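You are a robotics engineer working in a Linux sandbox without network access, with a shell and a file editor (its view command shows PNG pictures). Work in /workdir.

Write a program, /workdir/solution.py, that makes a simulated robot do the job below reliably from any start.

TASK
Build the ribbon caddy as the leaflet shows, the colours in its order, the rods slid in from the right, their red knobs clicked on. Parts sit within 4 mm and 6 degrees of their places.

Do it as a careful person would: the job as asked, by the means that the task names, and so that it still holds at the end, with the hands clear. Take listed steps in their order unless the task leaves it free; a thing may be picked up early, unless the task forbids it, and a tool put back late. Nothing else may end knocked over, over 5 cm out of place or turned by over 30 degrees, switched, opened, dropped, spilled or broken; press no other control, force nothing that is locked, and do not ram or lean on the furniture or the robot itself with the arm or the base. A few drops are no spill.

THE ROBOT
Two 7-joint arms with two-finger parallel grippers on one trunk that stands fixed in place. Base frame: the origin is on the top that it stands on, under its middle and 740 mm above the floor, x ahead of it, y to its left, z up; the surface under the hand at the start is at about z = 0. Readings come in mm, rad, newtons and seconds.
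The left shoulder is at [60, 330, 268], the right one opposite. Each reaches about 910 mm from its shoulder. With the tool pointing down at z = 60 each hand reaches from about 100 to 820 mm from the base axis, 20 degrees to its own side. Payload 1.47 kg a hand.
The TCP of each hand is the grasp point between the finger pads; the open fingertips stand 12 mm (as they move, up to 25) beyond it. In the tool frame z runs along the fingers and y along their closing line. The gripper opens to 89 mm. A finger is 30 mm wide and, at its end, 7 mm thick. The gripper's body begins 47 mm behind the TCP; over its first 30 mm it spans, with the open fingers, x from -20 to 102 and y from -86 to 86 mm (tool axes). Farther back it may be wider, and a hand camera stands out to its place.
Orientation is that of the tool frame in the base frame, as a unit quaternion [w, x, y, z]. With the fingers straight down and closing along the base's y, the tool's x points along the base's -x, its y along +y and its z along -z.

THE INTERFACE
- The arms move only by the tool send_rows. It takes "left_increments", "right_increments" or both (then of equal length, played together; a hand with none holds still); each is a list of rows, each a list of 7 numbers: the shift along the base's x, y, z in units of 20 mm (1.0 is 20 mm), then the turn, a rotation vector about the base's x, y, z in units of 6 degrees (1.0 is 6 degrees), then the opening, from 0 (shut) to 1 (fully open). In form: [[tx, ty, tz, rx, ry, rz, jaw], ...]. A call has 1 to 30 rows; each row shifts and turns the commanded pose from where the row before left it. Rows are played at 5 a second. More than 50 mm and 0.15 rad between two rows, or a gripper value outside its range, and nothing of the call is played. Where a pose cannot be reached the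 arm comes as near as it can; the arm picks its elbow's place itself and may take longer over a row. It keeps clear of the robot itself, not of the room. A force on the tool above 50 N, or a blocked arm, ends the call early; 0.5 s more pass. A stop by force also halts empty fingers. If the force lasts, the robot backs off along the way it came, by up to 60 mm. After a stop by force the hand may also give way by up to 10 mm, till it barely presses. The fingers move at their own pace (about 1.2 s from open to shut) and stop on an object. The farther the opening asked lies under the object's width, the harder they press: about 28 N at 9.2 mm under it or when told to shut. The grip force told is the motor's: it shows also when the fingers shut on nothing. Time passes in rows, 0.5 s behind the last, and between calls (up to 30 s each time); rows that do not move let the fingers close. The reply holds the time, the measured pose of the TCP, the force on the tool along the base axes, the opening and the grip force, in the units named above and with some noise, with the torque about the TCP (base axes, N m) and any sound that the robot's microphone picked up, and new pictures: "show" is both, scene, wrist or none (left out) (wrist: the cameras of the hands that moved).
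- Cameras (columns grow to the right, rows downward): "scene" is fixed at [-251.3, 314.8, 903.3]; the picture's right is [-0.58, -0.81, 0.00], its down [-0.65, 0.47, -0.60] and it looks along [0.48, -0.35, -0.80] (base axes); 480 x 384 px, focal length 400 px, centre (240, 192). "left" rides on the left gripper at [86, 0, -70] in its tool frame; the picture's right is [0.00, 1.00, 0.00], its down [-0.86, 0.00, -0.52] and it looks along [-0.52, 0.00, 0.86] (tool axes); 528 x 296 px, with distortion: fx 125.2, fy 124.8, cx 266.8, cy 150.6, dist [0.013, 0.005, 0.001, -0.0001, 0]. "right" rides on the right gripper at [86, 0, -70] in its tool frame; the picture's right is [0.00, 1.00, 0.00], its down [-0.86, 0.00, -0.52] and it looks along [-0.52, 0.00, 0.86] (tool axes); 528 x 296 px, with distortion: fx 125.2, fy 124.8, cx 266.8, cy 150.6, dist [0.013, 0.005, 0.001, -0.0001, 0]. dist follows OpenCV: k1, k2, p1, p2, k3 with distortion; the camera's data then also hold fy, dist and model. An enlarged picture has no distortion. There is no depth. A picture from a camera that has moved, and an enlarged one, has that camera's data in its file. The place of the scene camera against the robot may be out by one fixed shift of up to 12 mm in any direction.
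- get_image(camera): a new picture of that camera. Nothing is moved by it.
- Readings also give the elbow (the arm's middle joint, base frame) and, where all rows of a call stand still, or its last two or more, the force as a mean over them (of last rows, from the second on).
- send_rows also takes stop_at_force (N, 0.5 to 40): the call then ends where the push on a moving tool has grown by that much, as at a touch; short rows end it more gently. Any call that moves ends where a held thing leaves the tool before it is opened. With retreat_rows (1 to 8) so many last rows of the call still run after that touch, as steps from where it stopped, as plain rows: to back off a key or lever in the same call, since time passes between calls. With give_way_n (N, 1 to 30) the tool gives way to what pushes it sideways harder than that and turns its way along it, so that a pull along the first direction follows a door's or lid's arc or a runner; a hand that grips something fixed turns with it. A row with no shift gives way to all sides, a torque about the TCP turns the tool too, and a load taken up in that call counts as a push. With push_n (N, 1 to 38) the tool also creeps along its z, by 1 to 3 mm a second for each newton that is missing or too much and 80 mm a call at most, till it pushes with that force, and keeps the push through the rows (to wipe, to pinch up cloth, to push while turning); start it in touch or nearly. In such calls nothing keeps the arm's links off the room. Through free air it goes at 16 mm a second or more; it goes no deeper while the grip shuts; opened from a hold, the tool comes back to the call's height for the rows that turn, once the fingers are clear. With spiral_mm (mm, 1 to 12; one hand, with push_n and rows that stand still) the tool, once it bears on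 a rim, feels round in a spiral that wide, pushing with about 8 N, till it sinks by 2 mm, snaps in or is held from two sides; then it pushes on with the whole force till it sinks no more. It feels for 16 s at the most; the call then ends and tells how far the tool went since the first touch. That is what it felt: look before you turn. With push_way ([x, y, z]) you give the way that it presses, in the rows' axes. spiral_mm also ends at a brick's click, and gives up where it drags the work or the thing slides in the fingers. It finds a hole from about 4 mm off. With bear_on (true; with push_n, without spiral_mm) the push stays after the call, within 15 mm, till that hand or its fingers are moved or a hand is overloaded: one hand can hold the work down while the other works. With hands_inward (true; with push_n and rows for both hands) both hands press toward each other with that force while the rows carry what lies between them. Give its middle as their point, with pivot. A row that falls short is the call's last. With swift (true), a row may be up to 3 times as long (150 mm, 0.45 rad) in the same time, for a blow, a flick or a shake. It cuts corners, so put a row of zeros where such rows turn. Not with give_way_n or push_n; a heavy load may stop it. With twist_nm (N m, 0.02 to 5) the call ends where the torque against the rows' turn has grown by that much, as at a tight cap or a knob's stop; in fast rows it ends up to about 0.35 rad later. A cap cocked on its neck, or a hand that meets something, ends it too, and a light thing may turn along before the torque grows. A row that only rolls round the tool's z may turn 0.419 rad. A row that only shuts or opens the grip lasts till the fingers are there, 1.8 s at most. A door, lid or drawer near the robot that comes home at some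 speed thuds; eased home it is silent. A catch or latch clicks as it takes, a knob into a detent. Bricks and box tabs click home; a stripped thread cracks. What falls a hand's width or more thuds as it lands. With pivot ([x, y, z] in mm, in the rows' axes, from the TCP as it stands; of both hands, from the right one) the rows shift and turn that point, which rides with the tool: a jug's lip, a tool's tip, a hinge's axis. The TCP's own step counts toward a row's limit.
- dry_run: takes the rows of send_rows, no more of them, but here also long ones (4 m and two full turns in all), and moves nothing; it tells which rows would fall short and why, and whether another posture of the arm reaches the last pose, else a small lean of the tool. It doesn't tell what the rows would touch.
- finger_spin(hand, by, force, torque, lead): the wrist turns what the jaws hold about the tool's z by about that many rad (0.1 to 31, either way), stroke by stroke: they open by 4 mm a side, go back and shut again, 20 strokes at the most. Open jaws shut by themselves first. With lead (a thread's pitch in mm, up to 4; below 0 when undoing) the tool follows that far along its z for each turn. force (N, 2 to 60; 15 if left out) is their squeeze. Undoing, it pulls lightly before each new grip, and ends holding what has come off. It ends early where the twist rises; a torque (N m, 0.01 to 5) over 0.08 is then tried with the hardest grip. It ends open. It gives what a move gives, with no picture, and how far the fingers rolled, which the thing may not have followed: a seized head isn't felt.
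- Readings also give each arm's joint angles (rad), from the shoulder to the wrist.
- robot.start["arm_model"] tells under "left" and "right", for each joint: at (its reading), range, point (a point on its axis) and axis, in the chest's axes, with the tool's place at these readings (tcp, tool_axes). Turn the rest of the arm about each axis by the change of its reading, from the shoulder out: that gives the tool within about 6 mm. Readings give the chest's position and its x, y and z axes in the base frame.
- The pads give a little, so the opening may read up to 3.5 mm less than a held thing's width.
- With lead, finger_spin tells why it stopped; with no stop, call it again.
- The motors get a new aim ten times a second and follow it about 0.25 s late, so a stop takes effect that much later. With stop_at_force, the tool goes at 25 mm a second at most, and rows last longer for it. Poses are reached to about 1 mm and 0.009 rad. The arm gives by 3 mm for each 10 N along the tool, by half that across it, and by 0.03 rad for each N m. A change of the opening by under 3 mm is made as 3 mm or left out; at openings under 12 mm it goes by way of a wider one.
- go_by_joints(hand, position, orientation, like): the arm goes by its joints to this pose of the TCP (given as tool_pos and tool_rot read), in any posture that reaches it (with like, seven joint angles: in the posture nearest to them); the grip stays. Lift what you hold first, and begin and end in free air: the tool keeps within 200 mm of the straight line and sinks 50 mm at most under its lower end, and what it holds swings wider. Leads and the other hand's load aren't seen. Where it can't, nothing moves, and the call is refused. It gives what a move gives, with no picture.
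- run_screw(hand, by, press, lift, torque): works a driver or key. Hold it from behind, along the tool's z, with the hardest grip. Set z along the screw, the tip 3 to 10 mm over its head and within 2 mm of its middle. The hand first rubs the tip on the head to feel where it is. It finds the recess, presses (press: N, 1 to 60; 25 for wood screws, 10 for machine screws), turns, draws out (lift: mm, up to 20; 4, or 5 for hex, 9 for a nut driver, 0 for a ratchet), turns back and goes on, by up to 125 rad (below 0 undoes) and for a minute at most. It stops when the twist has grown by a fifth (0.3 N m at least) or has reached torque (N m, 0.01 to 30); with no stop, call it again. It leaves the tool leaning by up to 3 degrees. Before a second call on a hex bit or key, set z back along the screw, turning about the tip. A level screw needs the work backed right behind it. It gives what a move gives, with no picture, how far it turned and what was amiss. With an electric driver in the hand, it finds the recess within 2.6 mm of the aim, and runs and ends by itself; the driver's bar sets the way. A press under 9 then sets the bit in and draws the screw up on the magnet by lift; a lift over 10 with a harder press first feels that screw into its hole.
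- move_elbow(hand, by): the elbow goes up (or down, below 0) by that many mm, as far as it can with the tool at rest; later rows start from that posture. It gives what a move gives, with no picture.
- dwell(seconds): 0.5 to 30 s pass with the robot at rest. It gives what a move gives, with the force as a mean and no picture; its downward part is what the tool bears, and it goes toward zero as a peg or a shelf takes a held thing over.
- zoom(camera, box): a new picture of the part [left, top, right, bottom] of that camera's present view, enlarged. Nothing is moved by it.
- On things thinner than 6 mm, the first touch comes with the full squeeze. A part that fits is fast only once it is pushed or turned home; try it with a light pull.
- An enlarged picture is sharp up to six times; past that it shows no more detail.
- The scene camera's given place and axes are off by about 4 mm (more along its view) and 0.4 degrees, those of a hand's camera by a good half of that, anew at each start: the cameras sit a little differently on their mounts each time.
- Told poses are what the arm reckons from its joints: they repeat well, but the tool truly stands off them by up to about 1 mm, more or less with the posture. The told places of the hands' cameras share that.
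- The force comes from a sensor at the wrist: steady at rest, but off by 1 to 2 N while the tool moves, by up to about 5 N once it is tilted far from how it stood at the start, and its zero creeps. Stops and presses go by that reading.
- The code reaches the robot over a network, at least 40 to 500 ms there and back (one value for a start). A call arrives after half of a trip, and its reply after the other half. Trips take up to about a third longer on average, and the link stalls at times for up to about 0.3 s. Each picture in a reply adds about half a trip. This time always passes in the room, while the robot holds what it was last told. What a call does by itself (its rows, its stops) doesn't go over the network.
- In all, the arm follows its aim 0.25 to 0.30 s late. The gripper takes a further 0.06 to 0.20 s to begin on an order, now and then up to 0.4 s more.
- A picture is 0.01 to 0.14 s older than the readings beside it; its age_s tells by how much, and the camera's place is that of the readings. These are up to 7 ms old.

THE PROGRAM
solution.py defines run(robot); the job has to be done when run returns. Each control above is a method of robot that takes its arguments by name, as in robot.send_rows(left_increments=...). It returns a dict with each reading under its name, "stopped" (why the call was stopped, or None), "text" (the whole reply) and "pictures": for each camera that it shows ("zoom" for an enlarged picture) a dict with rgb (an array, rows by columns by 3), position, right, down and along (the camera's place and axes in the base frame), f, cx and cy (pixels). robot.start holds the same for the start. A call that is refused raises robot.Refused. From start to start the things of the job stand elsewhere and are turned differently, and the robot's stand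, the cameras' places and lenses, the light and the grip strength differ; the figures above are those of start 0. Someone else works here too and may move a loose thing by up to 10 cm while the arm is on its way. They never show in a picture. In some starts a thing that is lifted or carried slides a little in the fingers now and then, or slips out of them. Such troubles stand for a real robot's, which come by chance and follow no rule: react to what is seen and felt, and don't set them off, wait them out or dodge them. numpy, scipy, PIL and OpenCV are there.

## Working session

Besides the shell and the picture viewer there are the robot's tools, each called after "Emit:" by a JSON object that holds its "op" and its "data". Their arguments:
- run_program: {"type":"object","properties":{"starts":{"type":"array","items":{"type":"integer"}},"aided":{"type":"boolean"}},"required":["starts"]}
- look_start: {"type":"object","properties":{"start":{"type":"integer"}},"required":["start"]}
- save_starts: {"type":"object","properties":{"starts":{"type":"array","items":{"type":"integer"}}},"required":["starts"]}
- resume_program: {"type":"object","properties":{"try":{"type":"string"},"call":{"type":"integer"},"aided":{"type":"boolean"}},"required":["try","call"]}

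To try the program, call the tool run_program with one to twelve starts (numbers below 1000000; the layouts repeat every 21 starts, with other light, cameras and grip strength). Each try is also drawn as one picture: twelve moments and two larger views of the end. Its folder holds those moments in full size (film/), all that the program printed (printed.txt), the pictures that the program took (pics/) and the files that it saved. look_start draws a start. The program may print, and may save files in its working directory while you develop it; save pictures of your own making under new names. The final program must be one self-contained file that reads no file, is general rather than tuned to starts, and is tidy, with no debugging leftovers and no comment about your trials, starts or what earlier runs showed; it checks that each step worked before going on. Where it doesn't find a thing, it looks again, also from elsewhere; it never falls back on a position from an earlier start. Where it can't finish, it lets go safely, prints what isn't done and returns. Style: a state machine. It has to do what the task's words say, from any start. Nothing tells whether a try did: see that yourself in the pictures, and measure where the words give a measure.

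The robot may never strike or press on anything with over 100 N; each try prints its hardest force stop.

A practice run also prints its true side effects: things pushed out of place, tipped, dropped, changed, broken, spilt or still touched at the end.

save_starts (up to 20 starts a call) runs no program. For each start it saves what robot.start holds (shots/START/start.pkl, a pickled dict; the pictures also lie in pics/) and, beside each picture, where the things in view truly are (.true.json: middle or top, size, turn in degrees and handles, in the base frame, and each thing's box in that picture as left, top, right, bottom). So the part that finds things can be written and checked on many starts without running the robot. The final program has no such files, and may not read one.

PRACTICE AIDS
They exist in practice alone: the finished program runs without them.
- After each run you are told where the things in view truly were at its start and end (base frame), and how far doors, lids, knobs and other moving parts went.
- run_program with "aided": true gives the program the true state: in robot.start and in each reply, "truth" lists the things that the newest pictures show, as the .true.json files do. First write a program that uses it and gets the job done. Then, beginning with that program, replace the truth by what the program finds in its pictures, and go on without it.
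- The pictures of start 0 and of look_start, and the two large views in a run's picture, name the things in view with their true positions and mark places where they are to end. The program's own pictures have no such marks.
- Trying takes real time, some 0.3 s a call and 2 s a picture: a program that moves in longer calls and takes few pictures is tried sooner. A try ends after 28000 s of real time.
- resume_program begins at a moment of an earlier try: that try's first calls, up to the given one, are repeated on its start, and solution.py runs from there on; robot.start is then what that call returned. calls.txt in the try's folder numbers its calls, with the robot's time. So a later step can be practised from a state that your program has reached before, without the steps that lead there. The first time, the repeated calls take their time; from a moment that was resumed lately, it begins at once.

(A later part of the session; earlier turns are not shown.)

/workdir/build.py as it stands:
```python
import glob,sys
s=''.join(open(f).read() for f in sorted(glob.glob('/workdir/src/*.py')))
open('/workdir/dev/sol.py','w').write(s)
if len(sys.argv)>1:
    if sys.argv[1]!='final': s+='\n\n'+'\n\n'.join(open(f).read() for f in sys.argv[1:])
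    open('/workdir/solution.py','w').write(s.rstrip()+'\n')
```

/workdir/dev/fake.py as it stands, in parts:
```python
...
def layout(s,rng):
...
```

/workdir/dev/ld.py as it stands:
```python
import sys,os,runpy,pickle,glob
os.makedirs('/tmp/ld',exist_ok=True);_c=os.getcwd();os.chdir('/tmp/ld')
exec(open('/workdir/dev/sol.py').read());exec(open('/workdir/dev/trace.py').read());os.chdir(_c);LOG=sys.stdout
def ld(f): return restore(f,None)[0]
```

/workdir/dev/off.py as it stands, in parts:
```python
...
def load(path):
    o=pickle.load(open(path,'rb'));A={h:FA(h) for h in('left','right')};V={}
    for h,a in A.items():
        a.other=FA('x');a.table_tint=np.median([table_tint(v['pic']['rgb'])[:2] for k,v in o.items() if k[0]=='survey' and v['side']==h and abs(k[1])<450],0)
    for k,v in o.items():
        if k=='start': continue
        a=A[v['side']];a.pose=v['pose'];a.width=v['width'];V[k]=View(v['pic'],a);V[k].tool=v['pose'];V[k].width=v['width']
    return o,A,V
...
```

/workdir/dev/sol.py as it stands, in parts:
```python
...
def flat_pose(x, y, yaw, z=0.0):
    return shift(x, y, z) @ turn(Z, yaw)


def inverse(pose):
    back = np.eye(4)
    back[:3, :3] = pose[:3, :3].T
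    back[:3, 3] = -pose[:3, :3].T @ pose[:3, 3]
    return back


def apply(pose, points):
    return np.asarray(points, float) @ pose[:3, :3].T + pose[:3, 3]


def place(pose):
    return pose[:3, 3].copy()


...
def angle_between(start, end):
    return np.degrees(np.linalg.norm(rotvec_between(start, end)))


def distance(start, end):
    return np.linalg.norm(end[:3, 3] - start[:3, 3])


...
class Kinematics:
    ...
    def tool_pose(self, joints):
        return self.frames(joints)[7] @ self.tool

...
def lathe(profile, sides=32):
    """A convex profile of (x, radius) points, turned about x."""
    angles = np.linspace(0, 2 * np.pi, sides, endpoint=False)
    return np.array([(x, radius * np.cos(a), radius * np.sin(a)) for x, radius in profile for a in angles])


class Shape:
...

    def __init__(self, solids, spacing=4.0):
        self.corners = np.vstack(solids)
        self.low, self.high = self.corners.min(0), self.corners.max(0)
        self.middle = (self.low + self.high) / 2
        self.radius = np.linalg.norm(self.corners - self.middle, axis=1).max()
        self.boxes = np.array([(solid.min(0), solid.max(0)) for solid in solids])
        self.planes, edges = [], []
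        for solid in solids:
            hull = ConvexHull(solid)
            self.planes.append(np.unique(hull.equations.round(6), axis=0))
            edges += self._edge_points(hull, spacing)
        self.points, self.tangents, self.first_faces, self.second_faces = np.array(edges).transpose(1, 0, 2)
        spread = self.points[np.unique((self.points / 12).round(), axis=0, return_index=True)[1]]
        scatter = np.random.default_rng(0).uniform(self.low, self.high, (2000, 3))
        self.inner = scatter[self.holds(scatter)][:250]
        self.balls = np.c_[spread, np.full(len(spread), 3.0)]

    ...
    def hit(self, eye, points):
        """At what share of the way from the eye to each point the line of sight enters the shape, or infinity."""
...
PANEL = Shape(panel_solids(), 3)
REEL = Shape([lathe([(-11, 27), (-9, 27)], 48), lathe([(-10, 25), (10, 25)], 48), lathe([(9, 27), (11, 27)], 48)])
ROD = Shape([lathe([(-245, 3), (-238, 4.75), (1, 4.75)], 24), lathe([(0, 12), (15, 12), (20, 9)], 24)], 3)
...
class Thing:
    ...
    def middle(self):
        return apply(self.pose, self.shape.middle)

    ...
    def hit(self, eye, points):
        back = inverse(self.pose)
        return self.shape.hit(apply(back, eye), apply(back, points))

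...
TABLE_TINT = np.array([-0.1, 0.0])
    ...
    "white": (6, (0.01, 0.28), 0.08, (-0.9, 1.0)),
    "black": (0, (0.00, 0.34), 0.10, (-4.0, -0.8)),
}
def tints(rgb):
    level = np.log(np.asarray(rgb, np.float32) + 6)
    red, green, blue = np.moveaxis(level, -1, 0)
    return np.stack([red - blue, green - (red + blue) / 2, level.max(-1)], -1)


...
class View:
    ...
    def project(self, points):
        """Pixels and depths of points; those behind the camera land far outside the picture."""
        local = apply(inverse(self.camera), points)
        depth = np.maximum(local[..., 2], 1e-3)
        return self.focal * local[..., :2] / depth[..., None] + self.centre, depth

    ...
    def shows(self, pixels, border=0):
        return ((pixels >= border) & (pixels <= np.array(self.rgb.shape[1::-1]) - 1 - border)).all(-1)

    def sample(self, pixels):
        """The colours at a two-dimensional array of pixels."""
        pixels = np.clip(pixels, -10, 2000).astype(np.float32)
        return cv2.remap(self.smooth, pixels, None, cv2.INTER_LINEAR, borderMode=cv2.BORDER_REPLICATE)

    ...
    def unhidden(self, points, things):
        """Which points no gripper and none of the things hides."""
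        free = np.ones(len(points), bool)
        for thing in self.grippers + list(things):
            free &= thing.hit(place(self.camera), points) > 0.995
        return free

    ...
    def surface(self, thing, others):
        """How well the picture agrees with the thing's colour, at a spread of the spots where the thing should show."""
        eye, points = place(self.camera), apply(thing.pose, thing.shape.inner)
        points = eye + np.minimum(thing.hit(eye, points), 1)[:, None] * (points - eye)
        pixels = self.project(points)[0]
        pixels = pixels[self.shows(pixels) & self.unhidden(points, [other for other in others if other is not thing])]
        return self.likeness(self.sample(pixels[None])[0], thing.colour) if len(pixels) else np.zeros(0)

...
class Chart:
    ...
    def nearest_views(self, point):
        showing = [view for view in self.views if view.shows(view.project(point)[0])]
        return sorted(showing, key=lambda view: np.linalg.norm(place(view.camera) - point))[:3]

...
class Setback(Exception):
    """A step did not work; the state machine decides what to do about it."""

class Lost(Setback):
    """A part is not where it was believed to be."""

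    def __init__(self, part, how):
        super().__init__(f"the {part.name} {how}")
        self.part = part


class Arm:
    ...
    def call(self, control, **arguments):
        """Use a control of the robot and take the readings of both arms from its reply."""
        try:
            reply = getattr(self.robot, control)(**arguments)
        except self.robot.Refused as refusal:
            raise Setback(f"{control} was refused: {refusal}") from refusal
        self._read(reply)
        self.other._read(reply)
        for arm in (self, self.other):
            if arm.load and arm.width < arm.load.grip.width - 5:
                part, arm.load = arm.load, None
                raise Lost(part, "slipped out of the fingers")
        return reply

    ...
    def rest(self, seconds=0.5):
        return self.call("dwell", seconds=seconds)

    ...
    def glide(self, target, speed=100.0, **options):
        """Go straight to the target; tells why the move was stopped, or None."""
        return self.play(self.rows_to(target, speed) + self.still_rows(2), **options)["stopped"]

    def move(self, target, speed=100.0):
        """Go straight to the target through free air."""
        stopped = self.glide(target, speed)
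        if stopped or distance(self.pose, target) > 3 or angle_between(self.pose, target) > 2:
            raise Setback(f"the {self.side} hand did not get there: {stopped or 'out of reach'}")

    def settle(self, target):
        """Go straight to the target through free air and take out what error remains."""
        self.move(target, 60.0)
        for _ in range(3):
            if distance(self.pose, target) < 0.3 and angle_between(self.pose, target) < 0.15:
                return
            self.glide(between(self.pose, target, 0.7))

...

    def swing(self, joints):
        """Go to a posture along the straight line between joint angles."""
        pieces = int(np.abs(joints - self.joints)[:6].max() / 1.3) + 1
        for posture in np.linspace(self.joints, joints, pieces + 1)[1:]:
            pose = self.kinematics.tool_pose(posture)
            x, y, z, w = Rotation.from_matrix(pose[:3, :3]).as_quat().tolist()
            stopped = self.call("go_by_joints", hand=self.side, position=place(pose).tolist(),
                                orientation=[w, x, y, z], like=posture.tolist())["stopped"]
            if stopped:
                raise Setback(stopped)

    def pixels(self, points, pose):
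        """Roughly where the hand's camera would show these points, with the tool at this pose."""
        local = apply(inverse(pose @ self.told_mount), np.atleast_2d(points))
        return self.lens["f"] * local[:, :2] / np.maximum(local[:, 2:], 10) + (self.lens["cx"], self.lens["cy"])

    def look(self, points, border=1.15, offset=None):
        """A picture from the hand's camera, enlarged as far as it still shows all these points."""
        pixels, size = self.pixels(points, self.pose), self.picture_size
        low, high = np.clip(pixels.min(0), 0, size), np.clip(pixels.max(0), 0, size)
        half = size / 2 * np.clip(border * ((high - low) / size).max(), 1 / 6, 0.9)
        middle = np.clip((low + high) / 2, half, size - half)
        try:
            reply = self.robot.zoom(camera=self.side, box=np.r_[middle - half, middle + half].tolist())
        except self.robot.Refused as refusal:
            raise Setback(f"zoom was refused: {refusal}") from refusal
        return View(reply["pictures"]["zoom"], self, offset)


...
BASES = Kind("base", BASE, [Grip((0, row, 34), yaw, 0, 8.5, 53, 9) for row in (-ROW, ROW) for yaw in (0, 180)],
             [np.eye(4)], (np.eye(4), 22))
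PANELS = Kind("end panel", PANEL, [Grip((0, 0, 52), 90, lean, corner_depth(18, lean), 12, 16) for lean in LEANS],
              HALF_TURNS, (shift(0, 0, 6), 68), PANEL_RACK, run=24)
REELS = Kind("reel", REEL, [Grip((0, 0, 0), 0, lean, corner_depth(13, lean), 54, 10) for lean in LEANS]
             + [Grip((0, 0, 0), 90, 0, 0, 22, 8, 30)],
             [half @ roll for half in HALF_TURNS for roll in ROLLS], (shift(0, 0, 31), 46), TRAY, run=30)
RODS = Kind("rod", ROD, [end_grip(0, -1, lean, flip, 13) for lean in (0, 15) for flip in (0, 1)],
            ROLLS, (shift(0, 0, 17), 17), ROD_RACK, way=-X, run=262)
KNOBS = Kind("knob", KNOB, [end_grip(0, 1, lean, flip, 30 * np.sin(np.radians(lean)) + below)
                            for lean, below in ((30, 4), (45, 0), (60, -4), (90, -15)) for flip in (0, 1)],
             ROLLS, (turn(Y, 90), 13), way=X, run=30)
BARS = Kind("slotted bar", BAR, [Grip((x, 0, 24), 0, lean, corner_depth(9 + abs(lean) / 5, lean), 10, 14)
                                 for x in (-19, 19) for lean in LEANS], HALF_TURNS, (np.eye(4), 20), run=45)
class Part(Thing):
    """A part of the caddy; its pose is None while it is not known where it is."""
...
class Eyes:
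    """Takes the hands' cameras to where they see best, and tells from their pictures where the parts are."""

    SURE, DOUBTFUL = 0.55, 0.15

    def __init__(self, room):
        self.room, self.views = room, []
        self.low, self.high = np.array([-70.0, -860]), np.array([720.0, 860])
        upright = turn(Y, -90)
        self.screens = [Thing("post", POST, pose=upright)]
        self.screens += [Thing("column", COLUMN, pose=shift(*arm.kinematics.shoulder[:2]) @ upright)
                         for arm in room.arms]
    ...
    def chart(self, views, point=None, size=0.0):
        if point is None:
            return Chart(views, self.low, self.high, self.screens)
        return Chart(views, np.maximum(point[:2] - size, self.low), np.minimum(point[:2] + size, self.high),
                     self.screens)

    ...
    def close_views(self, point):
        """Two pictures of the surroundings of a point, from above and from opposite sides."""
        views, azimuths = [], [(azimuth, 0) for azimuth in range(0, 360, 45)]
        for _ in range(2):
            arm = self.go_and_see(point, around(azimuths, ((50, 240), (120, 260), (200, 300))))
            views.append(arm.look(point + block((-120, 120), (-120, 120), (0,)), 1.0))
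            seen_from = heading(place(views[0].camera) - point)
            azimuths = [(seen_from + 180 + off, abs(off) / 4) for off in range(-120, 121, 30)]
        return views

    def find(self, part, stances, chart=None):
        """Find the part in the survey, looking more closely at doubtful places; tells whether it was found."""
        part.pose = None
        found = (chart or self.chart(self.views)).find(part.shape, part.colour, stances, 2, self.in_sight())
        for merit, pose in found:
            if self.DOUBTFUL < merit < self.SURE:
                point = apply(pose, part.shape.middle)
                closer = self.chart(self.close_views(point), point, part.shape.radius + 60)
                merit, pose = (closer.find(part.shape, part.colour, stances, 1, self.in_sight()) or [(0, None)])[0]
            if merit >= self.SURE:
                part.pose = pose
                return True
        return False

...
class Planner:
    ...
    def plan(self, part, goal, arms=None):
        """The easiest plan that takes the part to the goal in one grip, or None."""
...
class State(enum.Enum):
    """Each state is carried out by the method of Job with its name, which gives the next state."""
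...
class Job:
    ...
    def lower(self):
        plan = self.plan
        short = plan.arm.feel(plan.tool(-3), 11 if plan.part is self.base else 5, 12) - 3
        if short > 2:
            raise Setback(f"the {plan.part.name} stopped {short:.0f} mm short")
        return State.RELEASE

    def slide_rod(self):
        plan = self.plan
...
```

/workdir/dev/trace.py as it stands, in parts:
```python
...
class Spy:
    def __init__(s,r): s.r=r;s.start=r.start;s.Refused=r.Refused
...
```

View /tmp/b.png

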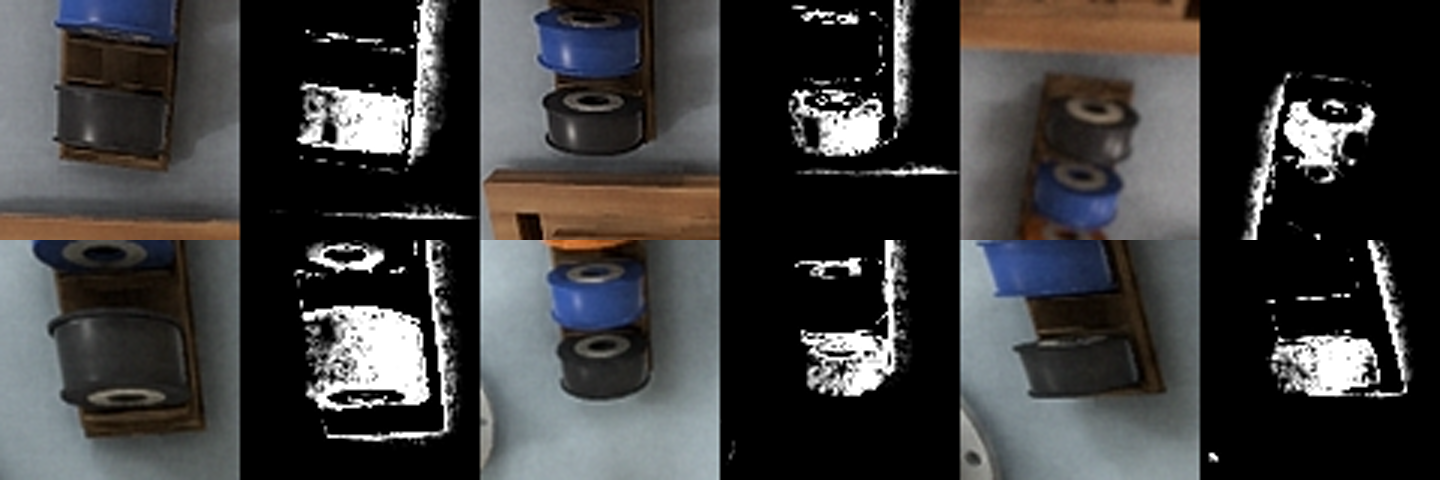

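View /tmp/b3.png

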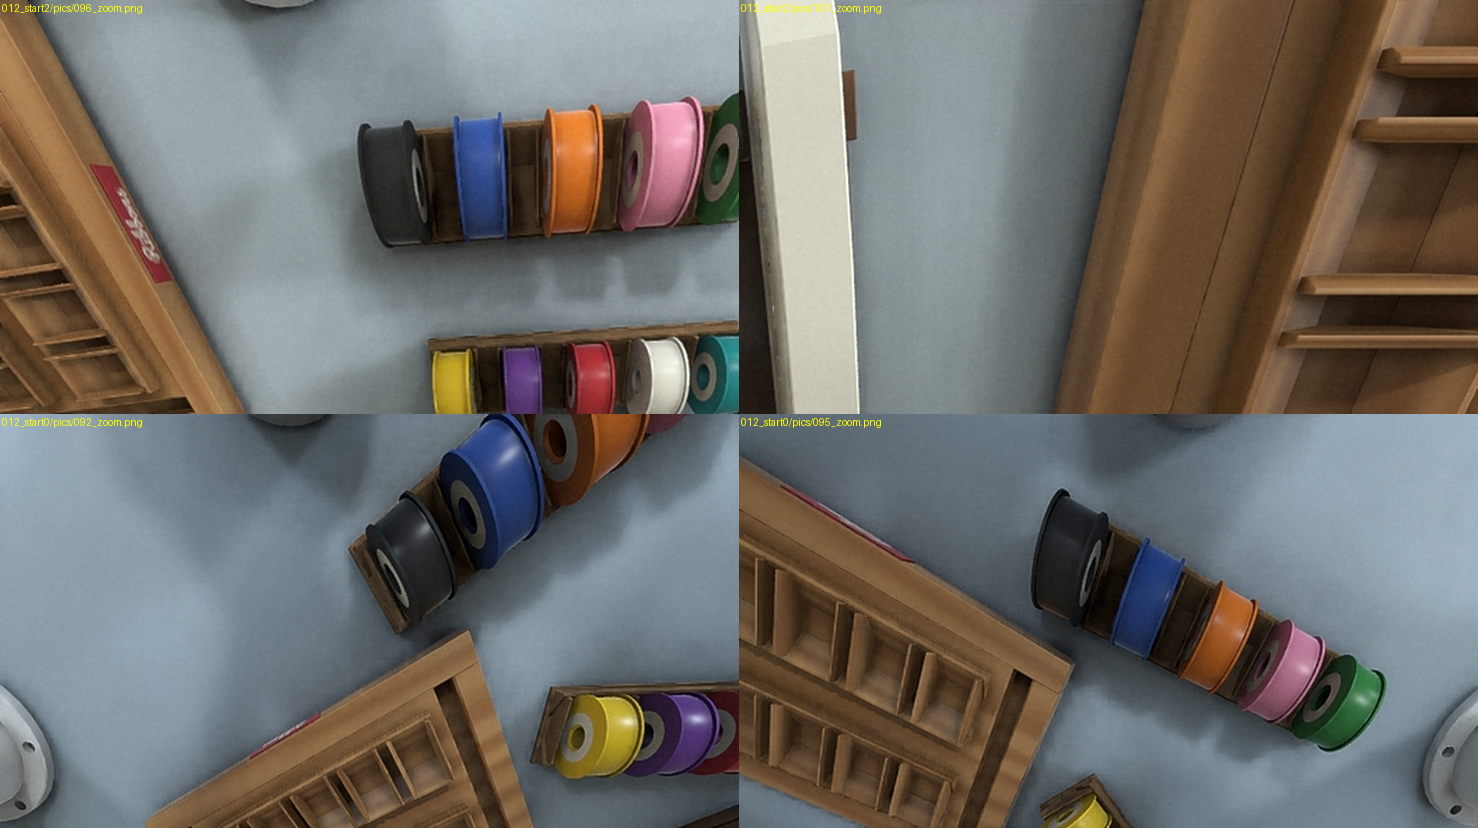

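```bash
cd /workdir && cat > /tmp/c.py <<'EOF'
exec(open('/workdir/dev/ld.py').read())
import json
NAMES='red orange yellow green teal blue purple pink white black'.split()
def reels(s):
    T=[];seen=set()
    for f in sorted(glob.glob(f'/workdir/shots/{s}/pics/*.true.json'))[::-1]:
        j=json.load(open(f))
        for t in (j if isinstance(j,list) else j.get('things',j)):
            if tuple(t['centre']) not in seen: seen.add(tuple(t['centre']));T.append(t)
    return [t for t in T if 'satin' in t['name']]
for s in (0,1,2,3,5,17):
    job=ld(glob.glob(f'/workdir/runs/012_start{s}/s*FIND_PARTS.pkl')[0])
    yc,L=pickle.load(open(f'/workdir/runs/012_start{s}/layout.pkl','rb'))
    K={k.name:k for k in(BASES,PANELS,REELS,RODS,KNOBS,BARS)}
    Ps=[Part(K[n],c,p) for n,c,p in L if p is not None and c!='black']
    t=max(reels(s),key=lambda t:min(np.linalg.norm(p.middle()-t['centre']) for p in Ps))
    th=Part(REELS,'black',flat_pose(*t['centre'][:2],t['yaw']+90,31));print(s,t['centre'])
    pickle.dump((yc,[(n,c,th.pose if c=='black' else p) for n,c,p in L]),open(f'/workdir/dev/layouts/{s}.pkl','wb'));print([n for n,c,p in L if p is None])
    for v in job.eyes.chart(job.eyes.views).nearest_views(th.middle()):
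        eye,points=place(v.camera),apply(th.pose,th.shape.inner)
        points=eye+np.minimum(th.hit(eye,points),1)[:,None]*(points-eye)
        loc=apply(inverse(th.pose),points);px=v.project(points)[0]
        px=px[v.shows(px)&v.unhidden(points,Ps)&(np.hypot(loc[:,1],loc[:,2])>19)]
        if len(px)<10: continue
        val=tints(v.sample(px[None])[0]);val[:,:2]-=v.arm.table_tint-TABLE_TINT;val[:,2]-=v.brightness
        print('  ',v.arm.side,v.arm.table_tint,round(np.exp(v.brightness)),len(px),*np.percentile(val,[5,25,50,75,95],axis=0).T)
EOF
mkdir -p dev/layouts; python3 /tmp/c.py
```

```text
0 [128.0, 0.0, 31.0]
['reel']
   right [-0.05  0.01] 149 245 [-0.01  0.03  0.11  0.22  0.42] [-0.04 -0.02 -0.01 -0.01  0.01] [-1.45 -1.34 -1.24 -1.11 -0.73]
   left [-0.19  0.02] 159 250 [-0.02  0.01  0.07  0.17  0.31] [-0.03 -0.02 -0.01 -0.01  0.  ] [-1.58 -1.45 -1.37 -1.19 -0.88]
   right [-0.05  0.01] 145 188 [0.02 0.06 0.14 0.19 0.28] [-0.04 -0.03 -0.01 -0.    0.01] [-1.58 -1.44 -1.35 -1.21 -0.71]
1 [160.0, 172.0, 31.0]
['reel']
   left [-0.06  0.  ] 152 250 [-0.    0.03  0.06  0.1   0.16] [-0.03 -0.02 -0.01 -0.01  0.01] [-1.48 -1.35 -1.24 -1.05 -0.77]
   left [-0.06  0.  ] 134 207 [-0.01  0.02  0.05  0.09  0.16] [-0.04 -0.03 -0.02 -0.01  0.  ] [-1.63 -1.34 -1.2  -1.02 -0.63]
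   right [0. 0.] 144 189 [0.   0.04 0.1  0.14 0.22] [-0.05 -0.03 -0.02 -0.    0.02] [-1.52 -1.4  -1.27 -1.03 -0.48]
2 [199.0, 382.0, 31.0]
['reel']
   left [-0.1   0.03] 163 221 [-0.02  0.01  0.07  0.12  0.19] [-0.03 -0.02 -0.01  0.    0.02] [-1.59 -1.41 -1.33 -1.13 -0.92]
   left [-0.1   0.03] 198 185 [-0.04 -0.    0.01  0.03  0.07] [-0.03 -0.02 -0.01 -0.    0.02] [-1.94 -1.62 -1.51 -1.44 -1.23]
   left [-0.1   0.03] 146 234 [-0.02  0.01  0.06  0.1   0.14] [-0.03 -0.02 -0.01  0.    0.02] [-1.54 -1.4  -1.28 -1.17 -0.89]
3 [237.0, 312.0, 31.0]
['reel']
   left [-0.01  0.01] 148 250 [-0.01  0.02  0.07  0.17  0.35] [-0.04 -0.02 -0.01  0.    0.03] [-1.32 -1.23 -1.12 -0.99 -0.86]
   left [-0.01  0.01] 155 212 [-0.01  0.04  0.07  0.16  0.38] [-0.04 -0.02 -0.01  0.01  0.05] [-1.59 -1.37 -1.27 -1.15 -0.79]
   left [-0.01  0.01] 185 155 [-0.    0.01  0.03  0.07  0.14] [-0.04 -0.03 -0.02 -0.01  0.01] [-1.87 -1.48 -1.36 -1.2  -0.72]
5 [216.0, 275.0, 31.0]
[]
   left [-0.03  0.02] 124 239 [0.   0.03 0.06 0.1  0.19] [-0.04 -0.03 -0.01  0.    0.04] [-1.41 -1.29 -1.18 -1.03 -0.61]
   left [-0.03  0.02] 135 159 [-0.01  0.01  0.05  0.1   0.2 ] [-0.05 -0.03 -0.01  0.    0.03] [-1.39 -1.31 -1.21 -1.1  -0.65]
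   left [-0.03  0.02] 128 211 [-0.    0.04  0.07  0.12  0.16] [-0.05 -0.03 -0.01 -0.    0.04] [-1.77 -1.52 -1.4  -1.16 -0.42]
17 [189.0, 121.0, 31.0]
['reel']
   left [-0.08  0.04] 133 232 [-0.01  0.02  0.06  0.13  0.18] [-0.03 -0.02 -0.01 -0.01  0.01] [-1.51 -1.4  -1.27 -1.05 -0.54]
   left [-0.08  0.04] 128 201 [-0.03  0.02  0.07  0.12  0.25] [-0.03 -0.02 -0.01  0.    0.04] [-1.52 -1.42 -1.3  -1.08 -0.79]
   right [-0.02  0.03] 147 199 [-0.02  0.01  0.08  0.15  0.24] [-0.03 -0.02 -0.01  0.    0.01] [-1.47 -1.36 -1.21 -1.   -0.57]
```

```bash
cd /workdir && cat > dev/ed.py <<'EOF'
import glob
def sub(old,new,f=None):
    fs=[g for g in ([f] if f else glob.glob('/workdir/src/*.py')) if old in open(g).read()]
    assert len(fs)==1 and open(fs[0]).read().count(old)==1,('NOT UNIQUE/FOUND',fs,old[:80])
    s=open(fs[0]).read();open(fs[0],'w').write(s.replace(old,new))
def between_(a,b,new,f=None):
    """replace from marker a up to (not including) marker b"""
    fs=[g for g in ([f] if f else glob.glob('/workdir/src/*.py')) if a in open(g).read()]
    assert len(fs)==1 and open(fs[0]).read().count(a)==1,('NOT UNIQUE/FOUND',fs,a)
    s=open(fs[0]).read();i=s.index(a);j=s.index(b,i+1) if b else len(s);open(fs[0],'w').write(s[:i]+new+s[j:])
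EOF
cat > /tmp/e.py <<'EOF'
exec(open('/workdir/dev/ed.py').read())
sub('"black": (0, (0.00, 0.34), 0.10, (-4.0, -0.8))','"black": (-3, (-0.05, 0.36), 0.10, (-4.0, -0.72))')
sub('''    def __init__(self, solids, spacing=4.0):
''','''    def __init__(self, solids, spacing=4.0, hub=0.0):
        """Within the radius hub about the x axis, the surface does not have the colour of the rest."""
        self.hub = hub
''')
sub("lathe([(9, 27), (11, 27)], 48)])","lathe([(9, 27), (11, 27)], 48)],\n             hub=18)")
sub('''        pixels = self.project(points)[0]
        pixels = pixels[self.shows(pixels) &''','''        points = points[np.linalg.norm(apply(inverse(thing.pose), points)[:, 1:], axis=1) >= thing.shape.hub]
        pixels = self.project(points)[0]
        pixels = pixels[self.shows(pixels) &''')
between_('''    def swing(self, joints):''','''    def pixels(''','''    def swing(self, joints, piece=1.3):
        """Go to a posture along the straight line between joint angles; in shorter pieces where one is refused."""
        pieces = int(np.abs(joints - self.joints)[:6].max() / piece) + 1 + (piece < 1)
        for posture in np.linspace(self.joints, joints, pieces + 1)[1:]:
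            pose = self.kinematics.tool_pose(posture)
            x, y, z, w = Rotation.from_matrix(pose[:3, :3]).as_quat().tolist()
            try:
                stopped = self.call("go_by_joints", hand=self.side, position=place(pose).tolist(),
                                    orientation=[w, x, y, z], like=posture.tolist())["stopped"]
            except Refusal:
                if piece > 0.2:
                    self.swing(posture, piece / 3)
                else:
                    self.move(pose)
            else:
                if stopped:
                    raise Setback(stopped)

''')
sub('''class Lost(Setback):''','''class Refusal(Setback):
    """The robot refused a call and did not move."""


class Lost(Setback):''')
sub('raise Setback(f"{control} was refused','raise Refusal(f"{control} was refused')
sub('raise Setback(f"zoom was refused','raise Refusal(f"zoom was refused')
between_('''        stopped = self.glide(target, speed)
        if stopped or''','''    def settle(''','''        for _ in range(2):
            stopped = self.glide(target, speed)
            if stopped:
                break
            if distance(self.pose, target) < 3 and angle_between(self.pose, target) < 2:
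                return
        raise Setback(f"the {self.side} hand did not get there: {stopped or 'out of reach'}")

''')
sub("SURE, DOUBTFUL = 0.55, 0.15","SURE, LIKELY, DOUBTFUL = 0.6, 0.4, 0.15")
sub("if merit >= self.SURE:","if merit >= self.LIKELY:")
sub('''        if short > 2:
            raise Setback(f"the {plan.part.name} stopped {short:.0f} mm short")
        return State.RELEASE

    def slide_rod''','''        if short > (8 if isinstance(plan.goal, Spot) else 3.5):
            raise Setback(f"the {plan.part.name} stopped {short:.0f} mm short")
        return State.RELEASE

    def slide_rod''')
EOF
python3 /tmp/e.py && python3 build.py dev/trace.py
```

```text
(no output)
```

Emit:
{"op": "run_program", "data": {"starts": [0,1,2,4,6,8,9,17], "aided": true}}

```text
start 0: the program ran to its end; ended at 269 s after 148 calls; force stops 0; side effects: rc end1 is still touched; picture: runs/014_start0/film.png
truly, at the start (base frame, mm): caddy base middle [270.0, -113.0, 20.0], turned -90.0 degrees; end panel middle [278.0, -393.0, 40.0], turned -28.0 degrees; slotted bar middle [420.0, 160.0, 12.0], turned -90.0 degrees; end panel middle [255.0, -435.0, 40.0], turned -28.0 degrees; slotted bar middle [455.0, -25.0, 12.0], turned 89.0 degrees; satin ribbon reel middle [317.0, 146.0, 31.0], turned 152.0 degrees; satin ribbon reel middle [118.0, 88.0, 31.0], turned -174.0 degrees; satin ribbon reel middle [275.0, 69.0, 31.0], turned 152.0 degrees; satin ribbon reel middle [108.0, 175.0, 31.0], turned -174.0 degrees; satin ribbon reel middle [359.0, 224.0, 31.0], turned 152.0 degrees; satin ribbon reel middle [123.0, 44.0, 31.0], turned -174.0 degrees; satin ribbon reel middle [296.0, 107.0, 31.0], turned 152.0 degrees; satin ribbon reel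 middle [113.0, 131.0, 31.0], turned -174.0 degrees; satin ribbon reel middle [338.0, 185.0, 31.0], turned 152.0 degrees; satin ribbon reel middle [128.0, 0.0, 31.0], turned -174.0 degrees; reel rod middle [402.0, -438.0, 17.0], turned -177.0 degrees
truly, at the end (base frame, mm): caddy base middle [305.0, -130.0, 20.0], turned -90.0 degrees; end panel middle [305.0, -21.0, 46.0], turned 0.0 degrees; slotted bar middle [420.0, 160.0, 12.0], turned -90.0 degrees; end panel middle [305.0, -239.0, 46.0], turned 0.0 degrees; slotted bar middle [455.0, -25.0, 12.0], turned 89.0 degrees; satin ribbon reel middle [317.0, 146.0, 31.0], turned 152.0 degrees; satin ribbon reel middle [118.0, 88.0, 31.0], turned -174.0 degrees; satin ribbon reel middle [275.0, 69.0, 31.0], turned 152.0 degrees; satin ribbon reel middle [108.0, 175.0, 31.0], turned -174.0 degrees; satin ribbon reel middle [359.0, 224.0, 31.0], turned 152.0 degrees; satin ribbon reel middle [123.0, 44.0, 31.0], turned -174.0 degrees; satin ribbon reel middle [296.0, 107.0, 31.0], turned 152.0 degrees; satin ribbon reel middle [113.0, 131.0, 31.0], turned -174.0 degrees; satin ribbon reel middle [338.0, 185.0, 31.0], turned 152.0 degrees; satin ribbon reel middle [128.0, 0.0, 31.0], turned -174.0 degrees; reel rod middle [402.0, -438.0, 17.0], turned -177.0 degrees
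LOWER: the end panel stopped 11 mm short

start 1: the program ran to its end; ended at 266 s after 130 calls; force stops 0; side effects: rc end0 is still touched; picture: runs/014_start1/film.png
truly, at the start (base frame, mm): caddy base middle [213.0, 31.0, 20.0], turned -2.0 degrees; end panel middle [192.0, -198.0, 40.0], turned 28.0 degrees; slotted bar middle [386.0, 345.0, 12.0], turned 78.0 degrees; end panel middle [215.0, -240.0, 40.0], turned 28.0 degrees; slotted bar middle [465.0, 261.0, 12.0], turned 80.0 degrees; satin ribbon reel middle [303.0, 312.0, 31.0], turned 177.0 degrees; satin ribbon reel middle [169.0, 259.0, 31.0], turned 174.0 degrees; satin ribbon reel middle [298.0, 224.0, 31.0], turned 177.0 degrees; satin ribbon reel middle [178.0, 347.0, 31.0], turned 174.0 degrees; satin ribbon reel middle [308.0, 400.0, 31.0], turned 177.0 degrees; satin ribbon reel middle [164.0, 215.0, 31.0], turned 174.0 degrees; satin ribbon reel middle [301.0, 268.0, 31.0], turned 177.0 degrees; satin ribbon reel middle [174.0, 303.0, 31.0], turned 174.0 degrees; satin ribbon reel middle [305.0, 356.0, 31.0], turned 177.0 degrees; satin ribbon reel middle [160.0, 172.0, 31.0], turned 174.0 degrees; reel rod middle [392.0, -334.0, 17.0], turned 175.0 degrees
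truly, at the end (base frame, mm): caddy base middle [304.0, 19.0, 20.0], turned -90.0 degrees; end panel middle [304.0, 128.0, 57.0], turned -180.0 degrees; slotted bar middle [386.0, 345.0, 12.0], turned 78.0 degrees; end panel middle [215.0, -240.0, 40.0], turned 28.0 degrees; slotted bar middle [465.0, 261.0, 12.0], turned 80.0 degrees; satin ribbon reel middle [303.0, 312.0, 31.0], turned 177.0 degrees; satin ribbon reel middle [169.0, 259.0, 31.0], turned 174.0 degrees; satin ribbon reel middle [298.0, 224.0, 31.0], turned 177.0 degrees; satin ribbon reel middle [178.0, 347.0, 31.0], turned 174.0 degrees; satin ribbon reel middle [308.0, 400.0, 31.0], turned 177.0 degrees; satin ribbon reel middle [164.0, 215.0, 31.0], turned 174.0 degrees; satin ribbon reel middle [301.0, 268.0, 31.0], turned 177.0 degrees; satin ribbon reel middle [174.0, 303.0, 31.0], turned 174.0 degrees; satin ribbon reel middle [305.0, 356.0, 31.0], turned 177.0 degrees; satin ribbon reel middle [160.0, 172.0, 31.0], turned 174.0 degrees; reel rod middle [392.0, -334.0, 17.0], turned 175.0 degrees
LOWER: the end panel stopped 11 mm short

start 2: the program ran to its end; ended at 406 s after 245 calls; force stops 0; side effects: none; picture: runs/014_start2/film.png
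truly, at the start (base frame, mm): caddy base middle [226.0, 125.0, 20.0], turned -173.0 degrees; end panel middle [273.0, -38.0, 40.0], turned 15.0 degrees; slotted bar middle [502.0, 552.0, 12.0], turned -87.0 degrees; end panel middle [285.0, -84.0, 40.0], turned 15.0 degrees; slotted bar middle [383.0, 461.0, 12.0], turned -87.0 degrees; satin ribbon reel middle [309.0, 492.0, 31.0], turned -177.0 degrees; satin ribbon reel middle [194.0, 470.0, 31.0], turned -177.0 degrees; satin ribbon reel middle [313.0, 404.0, 31.0], turned -177.0 degrees; satin ribbon reel middle [190.0, 558.0, 31.0], turned -177.0 degrees; satin ribbon reel middle [305.0, 580.0, 31.0], turned -177.0 degrees; satin ribbon reel middle [196.0, 426.0, 31.0], turned -177.0 degrees; satin ribbon reel middle [311.0, 448.0, 31.0], turned -177.0 degrees; satin ribbon reel middle [192.0, 514.0, 31.0], turned -177.0 degrees; satin ribbon reel middle [307.0, 536.0, 31.0], turned -177.0 degrees; satin ribbon reel middle [199.0, 382.0, 31.0], turned -177.0 degrees; reel rod middle [413.0, -68.0, 17.0], turned -177.0 degrees
truly, at the end (base frame, mm): caddy base middle [260.0, 170.0, 20.0], turned -90.0 degrees; end panel middle [260.0, 279.0, 46.0], turned 0.0 degrees; slotted bar middle [502.0, 552.0, 12.0], turned -87.0 degrees; end panel middle [260.0, 61.0, 46.0], turned 0.0 degrees; slotted bar middle [383.0, 461.0, 12.0], turned -87.0 degrees; satin ribbon reel middle [309.0, 492.0, 31.0], turned 3.0 degrees; satin ribbon reel middle [191.0, 469.0, 31.0], turned 2.0 degrees; satin ribbon reel middle [313.0, 404.0, 31.0], turned -177.0 degrees; satin ribbon reel middle [188.0, 557.0, 31.0], turned 2.0 degrees; satin ribbon reel middle [305.0, 580.0, 31.0], turned -177.0 degrees; satin ribbon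 reel middle [299.0, 245.0, 51.0], turned 0.0 degrees; satin ribbon reel middle [299.0, 208.0, 51.0], turned 168.0 degrees; satin ribbon reel middle [299.0, 169.0, 51.0], turned 0.0 degrees; satin ribbon reel middle [299.0, 131.0, 51.0], turned 0.0 degrees; satin ribbon reel middle [194.0, 381.0, 31.0], turned 2.0 degrees; reel rod middle [413.0, -68.0, 17.0], turned -177.0 degrees
APPROACH: the left hand did not get there: out of reach

start 4: the program ran to its end; ended at 873 s after 443 calls; force stops 0; side effects: rc rod0 is still touched; picture: runs/014_start4/film.png
truly, at the start (base frame, mm): caddy base middle [252.0, -131.0, 20.0], turned 89.0 degrees; end panel middle [260.0, -377.0, 40.0], turned -20.0 degrees; slotted bar middle [421.0, 198.0, 12.0], turned -94.0 degrees; end panel middle [243.0, -422.0, 40.0], turned -20.0 degrees; slotted bar middle [476.0, 133.0, 12.0], turned -82.0 degrees; satin ribbon reel middle [306.0, 204.0, 31.0], turned -180.0 degrees; satin ribbon reel middle [178.0, 140.0, 31.0], turned -179.0 degrees; satin ribbon reel middle [306.0, 116.0, 31.0], turned -180.0 degrees; satin ribbon reel middle [176.0, 228.0, 31.0], turned -179.0 degrees; satin ribbon reel middle [306.0, 292.0, 31.0], turned -180.0 degrees; satin ribbon reel middle [179.0, 96.0, 31.0], turned -179.0 degrees; satin ribbon reel middle [306.0, 160.0, 31.0], turned -180.0 degrees; satin ribbon reel middle [177.0, 184.0, 31.0], turned -179.0 degrees; satin ribbon reel middle [306.0, 248.0, 31.0], turned -180.0 degrees; satin ribbon reel middle [180.0, 52.0, 31.0], turned -179.0 degrees; reel rod middle [411.0, -345.0, 17.0], turned 176.0 degrees
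truly, at the end (base frame, mm): caddy base middle [246.0, -142.0, 20.0], turned -89.0 degrees; end panel middle [244.0, -34.0, 46.0], turned 1.0 degrees; slotted bar middle [421.0, 198.0, 12.0], turned -94.0 degrees; end panel middle [246.0, -251.0, 46.0], turned 1.0 degrees; slotted bar middle [476.0, 133.0, 12.0], turned -82.0 degrees; satin ribbon reel middle [206.0, -66.0, 51.0], turned -179.0 degrees; satin ribbon reel middle [206.0, -105.0, 51.0], turned 1.0 degrees; satin ribbon reel middle [207.0, -143.0, 51.0], turned -179.0 degrees; satin ribbon reel middle [207.0, -181.0, 51.0], turned -179.0 degrees; satin ribbon reel middle [208.0, -219.0, 51.0], turned -179.0 degrees; satin ribbon reel middle [284.0, -66.0, 51.0], turned 1.0 degrees; satin ribbon reel middle [284.0, -105.0, 51.0], turned -179.0 degrees; satin ribbon reel middle [285.0, -142.0, 51.0], turned 1.0 degrees; satin ribbon reel middle [285.0, -181.0, 51.0], turned 165.0 degrees; satin ribbon reel middle [286.0, -218.0, 51.0], turned -7.0 degrees; reel rod middle [286.0, -306.0, 52.0], turned -175.0 degrees
SLIDE_ROD: the rod stopped 160 mm short

start 6: the program ran to its end; ended at 232 s after 137 calls; force stops 0; side effects: rc end1 is still touched; picture: runs/014_start6/film.png
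truly, at the start (base frame, mm): caddy base middle [173.0, -55.0, 20.0], turned -93.0 degrees; end panel middle [288.0, -284.0, 40.0], turned -19.0 degrees; slotted bar middle [372.0, -11.0, 12.0], turned -90.0 degrees; end panel middle [272.0, -330.0, 40.0], turned -19.0 degrees; slotted bar middle [280.0, 441.0, 12.0], turned 170.0 degrees; satin ribbon reel middle [339.0, 245.0, 31.0], turned 179.0 degrees; satin ribbon reel middle [202.0, 238.0, 31.0], turned 160.0 degrees; satin ribbon reel middle [338.0, 157.0, 31.0], turned 179.0 degrees; satin ribbon reel middle [232.0, 321.0, 31.0], turned 160.0 degrees; satin ribbon reel middle [340.0, 333.0, 31.0], turned 179.0 degrees; satin ribbon reel middle [187.0, 197.0, 31.0], turned 160.0 degrees; satin ribbon reel middle [339.0, 201.0, 31.0], turned 179.0 degrees; satin ribbon reel middle [217.0, 279.0, 31.0], turned 160.0 degrees; satin ribbon reel middle [340.0, 289.0, 31.0], turned 179.0 degrees; satin ribbon reel middle [171.0, 155.0, 31.0], turned 160.0 degrees; reel rod middle [415.0, -248.0, 17.0], turned -178.0 degrees
truly, at the end (base frame, mm): caddy base middle [173.0, -55.0, 20.0], turned -93.0 degrees; end panel middle [178.0, 53.0, 46.0], turned -3.0 degrees; slotted bar middle [372.0, -11.0, 12.0], turned -90.0 degrees; end panel middle [169.0, -164.0, 56.0], turned -3.0 degrees; slotted bar middle [280.0, 441.0, 12.0], turned 170.0 degrees; satin ribbon reel middle [339.0, 245.0, 31.0], turned 179.0 degrees; satin ribbon reel middle [202.0, 238.0, 31.0], turned 160.0 degrees; satin ribbon reel middle [338.0, 157.0, 31.0], turned 179.0 degrees; satin ribbon reel middle [232.0, 321.0, 31.0], turned 160.0 degrees; satin ribbon reel middle [340.0, 333.0, 31.0], turned 179.0 degrees; satin ribbon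 reel middle [187.0, 197.0, 31.0], turned 160.0 degrees; satin ribbon reel middle [339.0, 201.0, 31.0], turned 179.0 degrees; satin ribbon reel middle [217.0, 279.0, 31.0], turned 160.0 degrees; satin ribbon reel middle [340.0, 289.0, 31.0], turned 179.0 degrees; satin ribbon reel middle [171.0, 155.0, 31.0], turned 160.0 degrees; reel rod middle [415.0, -248.0, 17.0], turned -178.0 degrees
LOWER: the end panel stopped 11 mm short

start 8: the program ran to its end; ended at 185 s after 102 calls; force stops 0; side effects: rc end0 is still touched; picture: runs/014_start8/film.png
truly, at the start (base frame, mm): caddy base middle [228.0, 85.0, 20.0], turned -98.0 degrees; end panel middle [221.0, -108.0, 40.0], turned 3.0 degrees; slotted bar middle [406.0, 186.0, 12.0], turned -95.0 degrees; end panel middle [223.0, -156.0, 40.0], turned 3.0 degrees; slotted bar middle [506.0, 484.0, 12.0], turned 156.0 degrees; satin ribbon reel middle [320.0, 370.0, 31.0], turned -180.0 degrees; satin ribbon reel middle [201.0, 371.0, 31.0], turned -157.0 degrees; satin ribbon reel middle [320.0, 282.0, 31.0], turned -180.0 degrees; satin ribbon reel middle [167.0, 452.0, 31.0], turned -157.0 degrees; satin ribbon reel middle [320.0, 458.0, 31.0], turned -180.0 degrees; satin ribbon reel middle [219.0, 331.0, 31.0], turned -157.0 degrees; satin ribbon reel middle [320.0, 326.0, 31.0], turned -180.0 degrees; satin ribbon reel middle [184.0, 412.0, 31.0], turned -157.0 degrees; satin ribbon reel middle [320.0, 414.0, 31.0], turned -180.0 degrees; satin ribbon reel middle [236.0, 290.0, 31.0], turned -157.0 degrees; reel rod middle [405.0, -198.0, 17.0], turned 173.0 degrees
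truly, at the end (base frame, mm): caddy base middle [228.0, 85.0, 20.0], turned -98.0 degrees; end panel middle [244.0, 193.0, 56.0], turned -8.0 degrees; slotted bar middle [406.0, 186.0, 12.0], turned -95.0 degrees; end panel middle [223.0, -156.0, 40.0], turned 3.0 degrees; slotted bar middle [506.0, 484.0, 12.0], turned 156.0 degrees; satin ribbon reel middle [320.0, 370.0, 31.0], turned -180.0 degrees; satin ribbon reel middle [201.0, 371.0, 31.0], turned -157.0 degrees; satin ribbon reel middle [320.0, 282.0, 31.0], turned -180.0 degrees; satin ribbon reel middle [167.0, 452.0, 31.0], turned -157.0 degrees; satin ribbon reel middle [320.0, 458.0, 31.0], turned -180.0 degrees; satin ribbon reel middle [219.0, 331.0, 31.0], turned -157.0 degrees; satin ribbon reel middle [320.0, 326.0, 31.0], turned -180.0 degrees; satin ribbon reel middle [184.0, 412.0, 31.0], turned -157.0 degrees; satin ribbon reel middle [320.0, 414.0, 31.0], turned -180.0 degrees; satin ribbon reel middle [236.0, 290.0, 31.0], turned -157.0 degrees; reel rod middle [405.0, -198.0, 17.0], turned 173.0 degrees
LOWER: the end panel stopped 12 mm short

start 9: the program ran to its end; ended at 830 s after 445 calls; force stops 0; side effects: rc rod0 is still touched; picture: runs/014_start9/film.png
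truly, at the start (base frame, mm): caddy base middle [293.0, -97.0, 20.0], turned -174.0 degrees; end panel middle [295.0, -317.0, 40.0], turned 0.0 degrees; slotted bar middle [420.0, 160.0, 12.0], turned -90.0 degrees; end panel middle [296.0, -365.0, 40.0], turned 0.0 degrees; slotted bar middle [465.0, 265.0, 12.0], turned -87.0 degrees; satin ribbon reel middle [359.0, 181.0, 31.0], turned -177.0 degrees; satin ribbon reel middle [212.0, 175.0, 31.0], turned 166.0 degrees; satin ribbon reel middle [363.0, 93.0, 31.0], turned -177.0 degrees; satin ribbon reel middle [234.0, 260.0, 31.0], turned 166.0 degrees; satin ribbon reel middle [354.0, 269.0, 31.0], turned -177.0 degrees; satin ribbon reel middle [201.0, 132.0, 31.0], turned 166.0 degrees; satin ribbon reel middle [361.0, 137.0, 31.0], turned -177.0 degrees; satin ribbon reel middle [223.0, 217.0, 31.0], turned 166.0 degrees; satin ribbon reel middle [356.0, 225.0, 31.0], turned -177.0 degrees; satin ribbon reel middle [190.0, 90.0, 31.0], turned 166.0 degrees; reel rod middle [422.0, -394.0, 17.0], turned -179.0 degrees
truly, at the end (base frame, mm): caddy base middle [275.0, -114.0, 20.0], turned -90.0 degrees; end panel middle [274.0, -5.0, 46.0], turned 0.0 degrees; slotted bar middle [420.0, 160.0, 12.0], turned -90.0 degrees; end panel middle [275.0, -223.0, 46.0], turned 0.0 degrees; slotted bar middle [465.0, 265.0, 12.0], turned -87.0 degrees; satin ribbon reel middle [236.0, -38.0, 51.0], turned -180.0 degrees; satin ribbon reel middle [236.0, -75.0, 51.0], turned -180.0 degrees; satin ribbon reel middle [236.0, -114.0, 51.0], turned -180.0 degrees; satin ribbon reel middle [236.0, -152.0, 51.0], turned 0.0 degrees; satin ribbon reel middle [236.0, -191.0, 51.0], turned 0.0 degrees; satin ribbon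 reel middle [314.0, -38.0, 51.0], turned 0.0 degrees; satin ribbon reel middle [314.0, -77.0, 51.0], turned 0.0 degrees; satin ribbon reel middle [314.0, -113.0, 51.0], turned 0.0 degrees; satin ribbon reel middle [314.0, -148.0, 53.0], turned -88.0 degrees; satin ribbon reel middle [314.0, -189.0, 51.0], turned -180.0 degrees; reel rod middle [313.0, -267.0, 51.0], turned -172.0 degrees
SLIDE_ROD: the rod stopped 150 mm short

start 17: the program ran to its end; ended at 570 s after 352 calls; force stops 0; side effects: none; picture: runs/014_start17/film.png
truly, at the start (base frame, mm): caddy base middle [286.0, -133.0, 20.0], turned -94.0 degrees; end panel middle [294.0, -355.0, 40.0], turned -15.0 degrees; slotted bar middle [418.0, 209.0, 12.0], turned -94.0 degrees; end panel middle [282.0, -402.0, 40.0], turned -15.0 degrees; slotted bar middle [483.0, 172.0, 12.0], turned 95.0 degrees; satin ribbon reel middle [324.0, 214.0, 31.0], turned 160.0 degrees; satin ribbon reel middle [193.0, 209.0, 31.0], turned 178.0 degrees; satin ribbon reel middle [294.0, 131.0, 31.0], turned 160.0 degrees; satin ribbon reel middle [196.0, 297.0, 31.0], turned 178.0 degrees; satin ribbon reel middle [354.0, 297.0, 31.0], turned 160.0 degrees; satin ribbon reel middle [191.0, 165.0, 31.0], turned 178.0 degrees; satin ribbon reel middle [309.0, 173.0, 31.0], turned 160.0 degrees; satin ribbon reel middle [194.0, 253.0, 31.0], turned 178.0 degrees; satin ribbon reel middle [339.0, 255.0, 31.0], turned 160.0 degrees; satin ribbon reel middle [189.0, 121.0, 31.0], turned 178.0 degrees; reel rod middle [426.0, -370.0, 17.0], turned 180.0 degrees
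truly, at the end (base frame, mm): caddy base middle [286.0, -133.0, 20.0], turned -94.0 degrees; end panel middle [294.0, -25.0, 46.0], turned -5.0 degrees; slotted bar middle [418.0, 209.0, 12.0], turned -94.0 degrees; end panel middle [278.0, -242.0, 46.0], turned -5.0 degrees; slotted bar middle [483.0, 172.0, 12.0], turned 95.0 degrees; satin ribbon reel middle [253.0, -54.0, 51.0], turned 176.0 degrees; satin ribbon reel middle [250.0, -92.0, 51.0], turned -4.0 degrees; satin ribbon reel middle [247.0, -130.0, 51.0], turned 176.0 degrees; satin ribbon reel middle [190.0, 297.0, 31.0], turned 1.0 degrees; satin ribbon reel middle [354.0, 297.0, 31.0], turned -20.0 degrees; satin ribbon reel middle [330.0, -61.0, 51.0], turned -4.0 degrees; satin ribbon reel middle [327.0, -97.0, 51.0], turned 176.0 degrees; satin ribbon reel middle [325.0, -136.0, 51.0], turned 176.0 degrees; satin ribbon reel middle [321.0, -174.0, 51.0], turned -4.0 degrees; satin ribbon reel middle [319.0, -212.0, 51.0], turned -4.0 degrees; reel rod middle [426.0, -370.0, 17.0], turned 180.0 degrees
GRASP: the green reel could not be reached by the fingers
```

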